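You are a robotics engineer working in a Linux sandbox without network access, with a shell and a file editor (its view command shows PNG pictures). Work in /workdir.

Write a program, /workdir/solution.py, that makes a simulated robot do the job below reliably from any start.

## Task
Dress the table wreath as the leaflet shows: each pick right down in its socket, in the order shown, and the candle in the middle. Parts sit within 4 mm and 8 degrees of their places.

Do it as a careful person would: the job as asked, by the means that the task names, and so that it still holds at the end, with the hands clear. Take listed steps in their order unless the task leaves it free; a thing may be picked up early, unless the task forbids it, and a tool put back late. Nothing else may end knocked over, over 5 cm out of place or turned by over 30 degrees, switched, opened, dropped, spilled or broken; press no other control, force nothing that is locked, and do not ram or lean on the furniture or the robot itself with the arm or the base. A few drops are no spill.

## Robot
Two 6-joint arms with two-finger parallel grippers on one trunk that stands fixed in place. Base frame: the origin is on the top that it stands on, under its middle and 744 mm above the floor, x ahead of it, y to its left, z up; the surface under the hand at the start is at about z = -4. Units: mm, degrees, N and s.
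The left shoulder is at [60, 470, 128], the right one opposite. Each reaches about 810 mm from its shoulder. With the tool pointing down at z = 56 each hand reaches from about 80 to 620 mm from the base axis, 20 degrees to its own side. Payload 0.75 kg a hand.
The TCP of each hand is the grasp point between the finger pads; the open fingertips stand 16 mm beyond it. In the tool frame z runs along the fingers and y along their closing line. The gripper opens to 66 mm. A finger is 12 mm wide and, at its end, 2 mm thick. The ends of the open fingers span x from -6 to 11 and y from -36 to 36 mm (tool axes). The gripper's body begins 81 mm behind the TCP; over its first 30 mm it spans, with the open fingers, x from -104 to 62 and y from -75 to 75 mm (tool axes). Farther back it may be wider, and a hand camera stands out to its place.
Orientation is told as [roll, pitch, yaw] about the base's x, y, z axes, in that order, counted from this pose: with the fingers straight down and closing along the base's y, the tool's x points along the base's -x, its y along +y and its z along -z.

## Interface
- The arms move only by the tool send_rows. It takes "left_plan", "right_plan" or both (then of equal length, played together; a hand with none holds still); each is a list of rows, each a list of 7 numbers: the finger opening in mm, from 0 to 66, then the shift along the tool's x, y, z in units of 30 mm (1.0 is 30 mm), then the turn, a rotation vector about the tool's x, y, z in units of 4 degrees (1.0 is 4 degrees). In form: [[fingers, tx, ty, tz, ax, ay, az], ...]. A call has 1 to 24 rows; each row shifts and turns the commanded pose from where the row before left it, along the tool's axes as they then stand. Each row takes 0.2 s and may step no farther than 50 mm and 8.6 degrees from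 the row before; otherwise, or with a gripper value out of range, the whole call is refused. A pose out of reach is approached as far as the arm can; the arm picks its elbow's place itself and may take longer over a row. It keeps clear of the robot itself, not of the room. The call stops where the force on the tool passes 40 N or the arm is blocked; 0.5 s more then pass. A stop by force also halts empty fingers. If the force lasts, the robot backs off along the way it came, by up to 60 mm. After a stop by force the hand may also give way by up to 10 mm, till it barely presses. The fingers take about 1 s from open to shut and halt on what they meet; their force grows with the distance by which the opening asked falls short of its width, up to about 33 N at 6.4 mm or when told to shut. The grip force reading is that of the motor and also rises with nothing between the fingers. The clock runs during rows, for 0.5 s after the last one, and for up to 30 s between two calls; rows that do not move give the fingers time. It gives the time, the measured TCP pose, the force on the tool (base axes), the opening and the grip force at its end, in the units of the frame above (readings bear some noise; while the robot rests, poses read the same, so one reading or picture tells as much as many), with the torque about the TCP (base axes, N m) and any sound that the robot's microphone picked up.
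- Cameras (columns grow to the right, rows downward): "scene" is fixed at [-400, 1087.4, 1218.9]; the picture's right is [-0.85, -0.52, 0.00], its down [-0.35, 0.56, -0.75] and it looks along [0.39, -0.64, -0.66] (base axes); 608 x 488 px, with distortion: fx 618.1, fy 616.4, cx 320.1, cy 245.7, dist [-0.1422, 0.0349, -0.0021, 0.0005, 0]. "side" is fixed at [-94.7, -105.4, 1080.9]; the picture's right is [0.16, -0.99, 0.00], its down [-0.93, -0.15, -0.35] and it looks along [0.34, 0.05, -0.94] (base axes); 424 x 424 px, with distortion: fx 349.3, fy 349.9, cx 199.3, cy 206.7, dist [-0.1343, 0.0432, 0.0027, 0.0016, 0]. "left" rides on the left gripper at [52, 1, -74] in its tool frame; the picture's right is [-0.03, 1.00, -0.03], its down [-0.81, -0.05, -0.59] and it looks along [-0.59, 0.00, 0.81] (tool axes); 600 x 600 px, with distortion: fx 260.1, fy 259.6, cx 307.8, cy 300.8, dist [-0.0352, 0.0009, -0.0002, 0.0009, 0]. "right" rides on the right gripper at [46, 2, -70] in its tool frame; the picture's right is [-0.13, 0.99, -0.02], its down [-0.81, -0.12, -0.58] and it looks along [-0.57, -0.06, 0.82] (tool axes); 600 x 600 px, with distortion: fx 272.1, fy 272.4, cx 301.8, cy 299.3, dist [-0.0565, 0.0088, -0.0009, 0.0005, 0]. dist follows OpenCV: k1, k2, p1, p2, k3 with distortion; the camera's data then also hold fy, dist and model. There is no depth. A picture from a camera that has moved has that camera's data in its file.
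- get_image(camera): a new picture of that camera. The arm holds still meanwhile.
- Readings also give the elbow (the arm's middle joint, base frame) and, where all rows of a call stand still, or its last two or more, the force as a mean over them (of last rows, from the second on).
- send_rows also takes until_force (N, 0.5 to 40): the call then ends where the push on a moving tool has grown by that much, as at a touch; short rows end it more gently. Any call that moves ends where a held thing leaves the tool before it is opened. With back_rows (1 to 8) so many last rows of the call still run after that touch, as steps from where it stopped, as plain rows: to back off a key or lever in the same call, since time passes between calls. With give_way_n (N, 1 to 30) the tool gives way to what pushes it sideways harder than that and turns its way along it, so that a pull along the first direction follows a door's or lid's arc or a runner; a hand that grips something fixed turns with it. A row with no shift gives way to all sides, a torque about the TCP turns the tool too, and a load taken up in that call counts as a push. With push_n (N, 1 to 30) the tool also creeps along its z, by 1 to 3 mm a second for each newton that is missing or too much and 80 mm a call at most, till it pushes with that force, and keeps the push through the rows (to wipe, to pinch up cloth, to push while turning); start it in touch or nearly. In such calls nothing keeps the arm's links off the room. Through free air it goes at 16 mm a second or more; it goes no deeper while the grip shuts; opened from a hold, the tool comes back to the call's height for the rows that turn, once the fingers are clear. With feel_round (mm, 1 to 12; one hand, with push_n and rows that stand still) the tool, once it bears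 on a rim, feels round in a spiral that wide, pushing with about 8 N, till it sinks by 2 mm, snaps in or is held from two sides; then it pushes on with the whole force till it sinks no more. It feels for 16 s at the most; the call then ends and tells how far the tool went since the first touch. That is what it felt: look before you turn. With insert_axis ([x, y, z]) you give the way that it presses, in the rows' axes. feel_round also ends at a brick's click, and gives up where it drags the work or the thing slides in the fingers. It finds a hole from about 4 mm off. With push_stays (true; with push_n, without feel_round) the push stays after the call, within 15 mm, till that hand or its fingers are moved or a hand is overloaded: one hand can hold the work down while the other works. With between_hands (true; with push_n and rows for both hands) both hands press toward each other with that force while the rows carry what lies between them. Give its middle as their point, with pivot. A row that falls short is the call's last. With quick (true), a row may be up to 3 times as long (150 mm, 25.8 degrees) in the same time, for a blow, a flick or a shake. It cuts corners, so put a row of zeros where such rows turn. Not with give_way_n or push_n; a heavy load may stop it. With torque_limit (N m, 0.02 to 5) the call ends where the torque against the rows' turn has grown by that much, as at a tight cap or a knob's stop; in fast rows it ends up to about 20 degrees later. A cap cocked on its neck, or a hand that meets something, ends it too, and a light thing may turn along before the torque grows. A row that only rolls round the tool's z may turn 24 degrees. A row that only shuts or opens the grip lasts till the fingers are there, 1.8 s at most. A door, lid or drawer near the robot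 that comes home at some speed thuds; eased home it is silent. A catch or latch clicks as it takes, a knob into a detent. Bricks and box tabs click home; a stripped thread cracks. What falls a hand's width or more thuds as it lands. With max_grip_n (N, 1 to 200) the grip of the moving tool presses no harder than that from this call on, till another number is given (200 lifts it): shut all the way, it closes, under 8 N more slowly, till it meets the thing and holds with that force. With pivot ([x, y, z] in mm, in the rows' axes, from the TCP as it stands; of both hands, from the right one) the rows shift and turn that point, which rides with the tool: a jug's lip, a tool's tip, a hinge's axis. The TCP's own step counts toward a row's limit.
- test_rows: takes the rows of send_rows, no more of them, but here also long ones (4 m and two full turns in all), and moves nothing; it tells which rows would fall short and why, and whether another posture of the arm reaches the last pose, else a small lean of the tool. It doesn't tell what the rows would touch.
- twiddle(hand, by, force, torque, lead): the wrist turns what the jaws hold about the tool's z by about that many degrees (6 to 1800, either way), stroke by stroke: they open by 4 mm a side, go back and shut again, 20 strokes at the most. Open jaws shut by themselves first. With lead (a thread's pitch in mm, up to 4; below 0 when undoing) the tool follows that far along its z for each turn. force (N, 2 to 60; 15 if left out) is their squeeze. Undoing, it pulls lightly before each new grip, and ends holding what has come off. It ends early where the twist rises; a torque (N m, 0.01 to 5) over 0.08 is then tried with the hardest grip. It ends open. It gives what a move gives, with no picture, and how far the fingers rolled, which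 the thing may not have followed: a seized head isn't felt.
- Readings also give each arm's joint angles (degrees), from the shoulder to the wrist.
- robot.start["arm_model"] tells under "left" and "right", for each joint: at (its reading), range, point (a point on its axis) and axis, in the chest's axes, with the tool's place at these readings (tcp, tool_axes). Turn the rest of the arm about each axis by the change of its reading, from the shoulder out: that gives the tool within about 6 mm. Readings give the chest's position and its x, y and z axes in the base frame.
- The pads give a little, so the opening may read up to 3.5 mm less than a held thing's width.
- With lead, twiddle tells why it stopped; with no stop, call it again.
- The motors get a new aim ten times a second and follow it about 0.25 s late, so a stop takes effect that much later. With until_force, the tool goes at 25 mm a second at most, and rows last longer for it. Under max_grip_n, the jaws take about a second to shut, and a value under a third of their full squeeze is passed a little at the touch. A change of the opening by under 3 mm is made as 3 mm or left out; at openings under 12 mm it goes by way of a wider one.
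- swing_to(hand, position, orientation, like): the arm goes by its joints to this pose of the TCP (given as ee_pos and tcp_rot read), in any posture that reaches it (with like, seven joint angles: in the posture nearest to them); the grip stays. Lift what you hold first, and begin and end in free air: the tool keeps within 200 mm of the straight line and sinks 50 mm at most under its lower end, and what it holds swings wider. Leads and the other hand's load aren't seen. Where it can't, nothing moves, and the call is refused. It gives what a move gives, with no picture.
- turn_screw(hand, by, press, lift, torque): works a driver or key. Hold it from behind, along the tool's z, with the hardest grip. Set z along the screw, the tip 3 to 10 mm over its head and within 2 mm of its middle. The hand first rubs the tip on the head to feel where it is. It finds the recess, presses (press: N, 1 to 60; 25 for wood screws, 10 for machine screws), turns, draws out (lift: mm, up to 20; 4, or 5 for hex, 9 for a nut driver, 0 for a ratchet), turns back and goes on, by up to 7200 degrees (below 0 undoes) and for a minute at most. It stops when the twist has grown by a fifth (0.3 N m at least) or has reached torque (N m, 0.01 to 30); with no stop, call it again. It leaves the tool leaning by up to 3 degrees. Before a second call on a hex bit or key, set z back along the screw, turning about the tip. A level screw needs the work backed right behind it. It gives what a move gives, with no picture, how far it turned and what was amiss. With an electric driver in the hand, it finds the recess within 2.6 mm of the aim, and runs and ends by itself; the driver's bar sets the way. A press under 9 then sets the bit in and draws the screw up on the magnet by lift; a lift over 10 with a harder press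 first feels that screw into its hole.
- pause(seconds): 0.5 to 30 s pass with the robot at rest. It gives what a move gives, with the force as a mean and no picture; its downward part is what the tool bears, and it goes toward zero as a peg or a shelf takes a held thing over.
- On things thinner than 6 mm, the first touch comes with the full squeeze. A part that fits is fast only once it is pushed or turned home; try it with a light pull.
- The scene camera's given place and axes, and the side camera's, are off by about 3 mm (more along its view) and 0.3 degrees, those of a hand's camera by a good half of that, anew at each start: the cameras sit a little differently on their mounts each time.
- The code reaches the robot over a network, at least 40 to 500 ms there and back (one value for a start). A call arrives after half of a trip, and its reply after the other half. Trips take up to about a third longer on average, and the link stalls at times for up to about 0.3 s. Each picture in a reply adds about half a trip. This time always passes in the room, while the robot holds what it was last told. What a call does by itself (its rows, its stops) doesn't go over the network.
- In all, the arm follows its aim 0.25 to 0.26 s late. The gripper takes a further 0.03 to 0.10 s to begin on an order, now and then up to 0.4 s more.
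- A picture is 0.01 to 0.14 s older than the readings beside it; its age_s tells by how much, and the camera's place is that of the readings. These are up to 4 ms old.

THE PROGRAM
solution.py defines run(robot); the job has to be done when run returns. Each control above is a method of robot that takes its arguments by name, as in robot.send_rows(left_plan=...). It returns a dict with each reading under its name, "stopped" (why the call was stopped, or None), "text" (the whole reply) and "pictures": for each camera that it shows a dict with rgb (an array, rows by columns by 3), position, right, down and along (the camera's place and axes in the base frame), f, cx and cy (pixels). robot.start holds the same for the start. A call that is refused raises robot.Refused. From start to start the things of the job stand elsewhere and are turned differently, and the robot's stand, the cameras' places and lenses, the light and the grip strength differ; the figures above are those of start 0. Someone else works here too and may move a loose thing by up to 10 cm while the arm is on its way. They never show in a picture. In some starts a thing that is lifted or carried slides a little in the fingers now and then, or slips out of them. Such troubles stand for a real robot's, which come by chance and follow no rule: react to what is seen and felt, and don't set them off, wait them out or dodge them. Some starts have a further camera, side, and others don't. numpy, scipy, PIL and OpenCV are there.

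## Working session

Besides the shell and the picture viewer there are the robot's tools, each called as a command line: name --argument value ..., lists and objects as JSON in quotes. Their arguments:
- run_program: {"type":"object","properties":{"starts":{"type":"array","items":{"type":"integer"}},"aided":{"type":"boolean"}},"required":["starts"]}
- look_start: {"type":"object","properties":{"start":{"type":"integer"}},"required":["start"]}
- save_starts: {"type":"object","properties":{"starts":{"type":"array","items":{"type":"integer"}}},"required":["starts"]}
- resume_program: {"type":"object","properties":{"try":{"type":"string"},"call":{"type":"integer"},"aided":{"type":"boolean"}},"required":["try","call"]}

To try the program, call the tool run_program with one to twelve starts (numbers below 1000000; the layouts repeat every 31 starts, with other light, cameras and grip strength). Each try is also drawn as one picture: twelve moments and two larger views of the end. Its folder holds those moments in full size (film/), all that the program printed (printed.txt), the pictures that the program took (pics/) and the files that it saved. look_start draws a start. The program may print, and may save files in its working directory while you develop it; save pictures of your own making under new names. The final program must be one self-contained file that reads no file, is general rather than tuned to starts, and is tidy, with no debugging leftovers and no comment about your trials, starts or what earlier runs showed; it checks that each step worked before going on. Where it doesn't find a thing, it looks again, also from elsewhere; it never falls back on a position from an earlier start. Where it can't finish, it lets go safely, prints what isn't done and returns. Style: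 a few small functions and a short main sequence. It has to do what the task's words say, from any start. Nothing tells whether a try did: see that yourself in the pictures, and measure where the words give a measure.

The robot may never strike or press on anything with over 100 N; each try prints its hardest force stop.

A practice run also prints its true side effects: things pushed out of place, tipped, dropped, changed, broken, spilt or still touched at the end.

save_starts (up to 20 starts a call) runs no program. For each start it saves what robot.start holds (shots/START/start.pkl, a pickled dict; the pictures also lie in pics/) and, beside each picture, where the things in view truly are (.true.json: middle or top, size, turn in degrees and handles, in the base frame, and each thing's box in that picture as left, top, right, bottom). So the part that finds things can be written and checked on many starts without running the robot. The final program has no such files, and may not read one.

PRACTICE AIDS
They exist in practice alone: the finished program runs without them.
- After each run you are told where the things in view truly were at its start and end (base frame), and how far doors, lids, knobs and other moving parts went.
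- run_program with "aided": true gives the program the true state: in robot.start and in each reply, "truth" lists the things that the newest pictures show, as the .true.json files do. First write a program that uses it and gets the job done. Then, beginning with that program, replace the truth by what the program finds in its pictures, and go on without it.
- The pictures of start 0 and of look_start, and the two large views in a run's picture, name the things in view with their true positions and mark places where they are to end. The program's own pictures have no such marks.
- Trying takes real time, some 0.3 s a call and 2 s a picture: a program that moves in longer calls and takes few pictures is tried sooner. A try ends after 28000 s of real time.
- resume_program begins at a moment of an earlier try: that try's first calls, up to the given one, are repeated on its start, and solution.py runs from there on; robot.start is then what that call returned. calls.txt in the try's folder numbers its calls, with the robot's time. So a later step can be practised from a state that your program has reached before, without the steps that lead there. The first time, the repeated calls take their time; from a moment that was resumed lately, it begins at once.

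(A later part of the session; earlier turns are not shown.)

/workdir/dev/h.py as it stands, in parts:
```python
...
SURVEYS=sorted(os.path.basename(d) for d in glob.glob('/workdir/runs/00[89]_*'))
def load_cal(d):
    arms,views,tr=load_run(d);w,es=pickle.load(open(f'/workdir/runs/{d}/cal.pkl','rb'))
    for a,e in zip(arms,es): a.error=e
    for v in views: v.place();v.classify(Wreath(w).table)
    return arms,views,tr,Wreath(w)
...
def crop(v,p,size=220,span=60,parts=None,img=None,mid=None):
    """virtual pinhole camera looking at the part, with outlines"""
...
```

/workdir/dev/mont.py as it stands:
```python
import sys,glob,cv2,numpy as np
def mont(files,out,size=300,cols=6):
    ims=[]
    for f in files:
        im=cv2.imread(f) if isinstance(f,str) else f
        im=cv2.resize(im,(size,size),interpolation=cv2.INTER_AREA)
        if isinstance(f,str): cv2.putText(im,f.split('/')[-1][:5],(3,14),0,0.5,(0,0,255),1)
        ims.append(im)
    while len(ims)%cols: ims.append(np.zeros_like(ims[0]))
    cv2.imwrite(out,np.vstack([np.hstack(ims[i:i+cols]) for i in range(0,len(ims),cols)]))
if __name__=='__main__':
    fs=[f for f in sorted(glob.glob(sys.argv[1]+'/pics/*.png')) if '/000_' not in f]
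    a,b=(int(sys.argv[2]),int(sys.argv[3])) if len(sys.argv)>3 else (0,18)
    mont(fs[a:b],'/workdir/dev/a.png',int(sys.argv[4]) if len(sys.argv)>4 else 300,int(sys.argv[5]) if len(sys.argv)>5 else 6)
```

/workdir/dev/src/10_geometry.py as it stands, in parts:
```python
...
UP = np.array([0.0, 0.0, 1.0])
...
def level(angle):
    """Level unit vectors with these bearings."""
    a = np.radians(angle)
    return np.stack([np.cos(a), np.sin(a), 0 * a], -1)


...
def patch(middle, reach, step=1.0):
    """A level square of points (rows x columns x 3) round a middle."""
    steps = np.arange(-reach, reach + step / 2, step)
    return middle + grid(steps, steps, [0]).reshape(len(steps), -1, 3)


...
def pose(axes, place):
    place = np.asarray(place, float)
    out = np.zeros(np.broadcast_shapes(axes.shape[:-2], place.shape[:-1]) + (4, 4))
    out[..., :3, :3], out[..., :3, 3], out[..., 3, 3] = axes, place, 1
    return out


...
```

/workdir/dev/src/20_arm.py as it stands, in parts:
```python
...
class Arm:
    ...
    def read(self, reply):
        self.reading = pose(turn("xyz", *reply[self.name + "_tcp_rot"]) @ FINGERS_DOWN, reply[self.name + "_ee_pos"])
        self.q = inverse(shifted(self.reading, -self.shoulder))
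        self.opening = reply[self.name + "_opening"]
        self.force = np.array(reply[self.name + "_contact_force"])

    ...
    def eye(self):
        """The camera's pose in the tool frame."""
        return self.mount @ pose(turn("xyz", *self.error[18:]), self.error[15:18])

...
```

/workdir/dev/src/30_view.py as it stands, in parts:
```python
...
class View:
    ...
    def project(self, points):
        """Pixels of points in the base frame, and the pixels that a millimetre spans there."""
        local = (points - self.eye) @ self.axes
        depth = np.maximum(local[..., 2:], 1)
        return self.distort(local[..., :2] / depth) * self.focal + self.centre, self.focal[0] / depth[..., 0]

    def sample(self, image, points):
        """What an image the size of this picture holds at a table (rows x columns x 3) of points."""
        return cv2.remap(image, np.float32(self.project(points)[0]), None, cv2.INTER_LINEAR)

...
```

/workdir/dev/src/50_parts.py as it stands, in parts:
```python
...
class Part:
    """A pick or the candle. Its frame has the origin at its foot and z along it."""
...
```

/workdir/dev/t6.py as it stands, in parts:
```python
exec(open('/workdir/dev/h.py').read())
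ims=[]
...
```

View /workdir/dev/a.png

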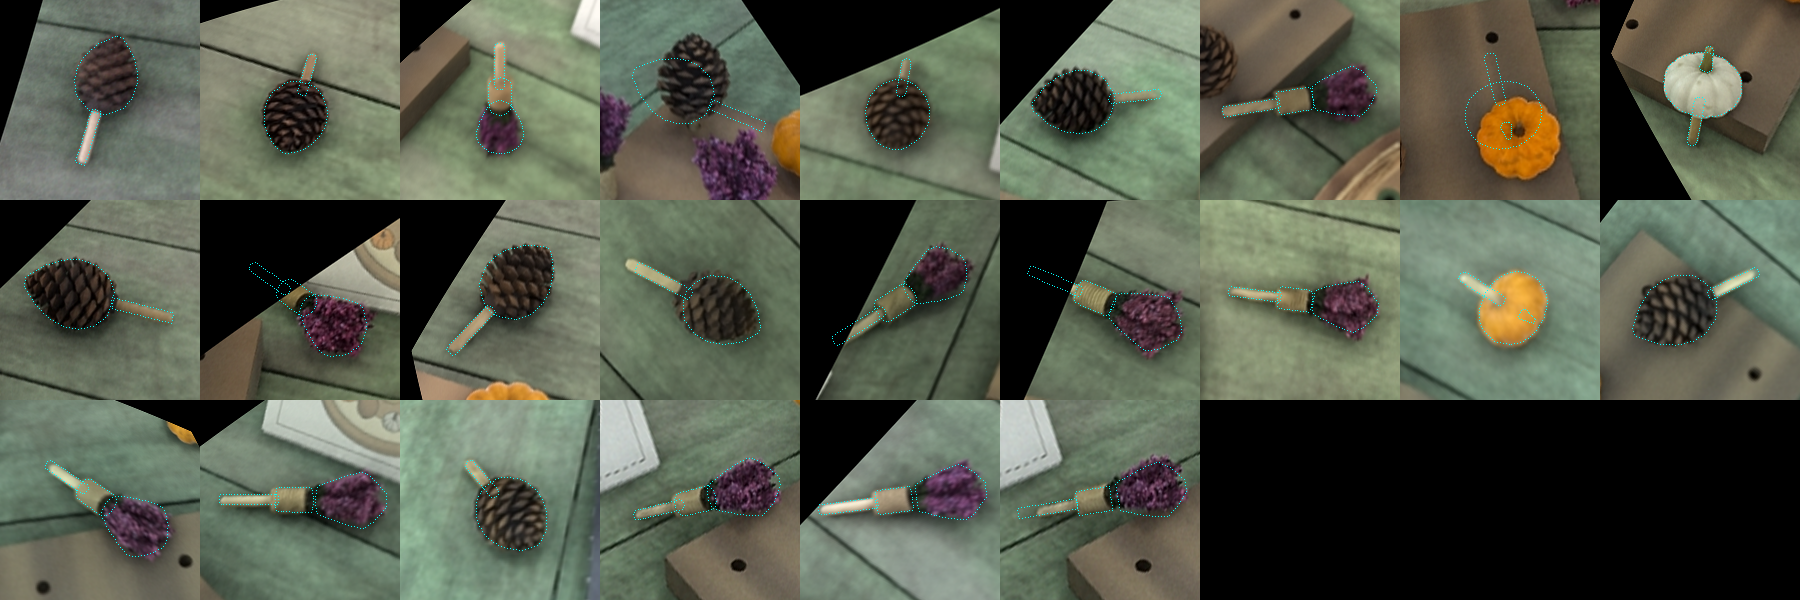

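```bash
cd /workdir && cat > dev/t9.py <<'E'
exec(open('/workdir/dev/h.py').read())
# photo-consistency in (radius, height)
rs=np.arange(0,160,0.5);zs=np.arange(-4,60,0.5);acc=0;mean=0
ims=[]
for d in SURVEYS:
    arms,views,tr,W=load_cal(d);s=W.scale
    vs=[views[i] for i in (4,5,6,7,13,14,15,16)]
    for a in range(0,360,15):
        pts=np.r_[W.middle[:2],W.table]+s*(rs[None,:,None]*level(a+W.phase+7)+zs[:,None,None]*UP)
        c=np.array([np.log(v.sample(v.rgb,pts)+4)-v.arm.cast for v in vs]);w=np.array([v.sample(v.clear,pts)>0.99 for v in vs])[...,None]
        m=(c*w).sum(0)/(w.sum(0)+1e-6);acc=acc+np.sqrt((((c-m)**2*w).sum(0)/(w.sum(0)+1e-6)).sum(-1));mean=mean+m
    v=max(vs,key=lambda v:v.project(W.middle)[1]*v.sample(v.clear,patch(W.middle-30*UP,40,40)).min())
    k=Kind('ca',10,[Body([(27,27),(27.01,27)],[],0),Body([(27,23.5),(27.01,23.5)],[],0),Body([(12,27),(12.01,27)],[],0)])
    p=Part(k,s,pose(np.eye(3),np.r_[W.middle[:2],W.table]));ims.append(crop(v,p,320,40,mid=p.foot+20*UP))
acc/=288;mean/=288
a=np.repeat(np.clip(acc*700,0,255)[...,None],3,-1);b=np.clip(np.exp(mean)[...,::-1]*[100,125,110],0,255)
im=cv2.resize(np.uint8(np.vstack([a[::-1],b[::-1]])),None,fx=4,fy=3,interpolation=cv2.INTER_NEAREST)
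for r in range(0,160,10): cv2.putText(im,str(r),(r*8,12),0,0.4,(0,0,255));im[::4,r*8]=(0,0,255)
for z in range(0,60,10): y=int((59.75-z)*6);cv2.putText(im,str(z),(0,y),0,0.4,(0,0,255));im[y,::4]=(0,0,255);im[y+384,::4]=(0,0,255)
cv2.imwrite('/workdir/dev/a.png',np.vstack([im,np.hstack([ims[i] for i in (0,4,5,10)])]))
E
python3 dev/t9.py
```

```text
(no output)
```

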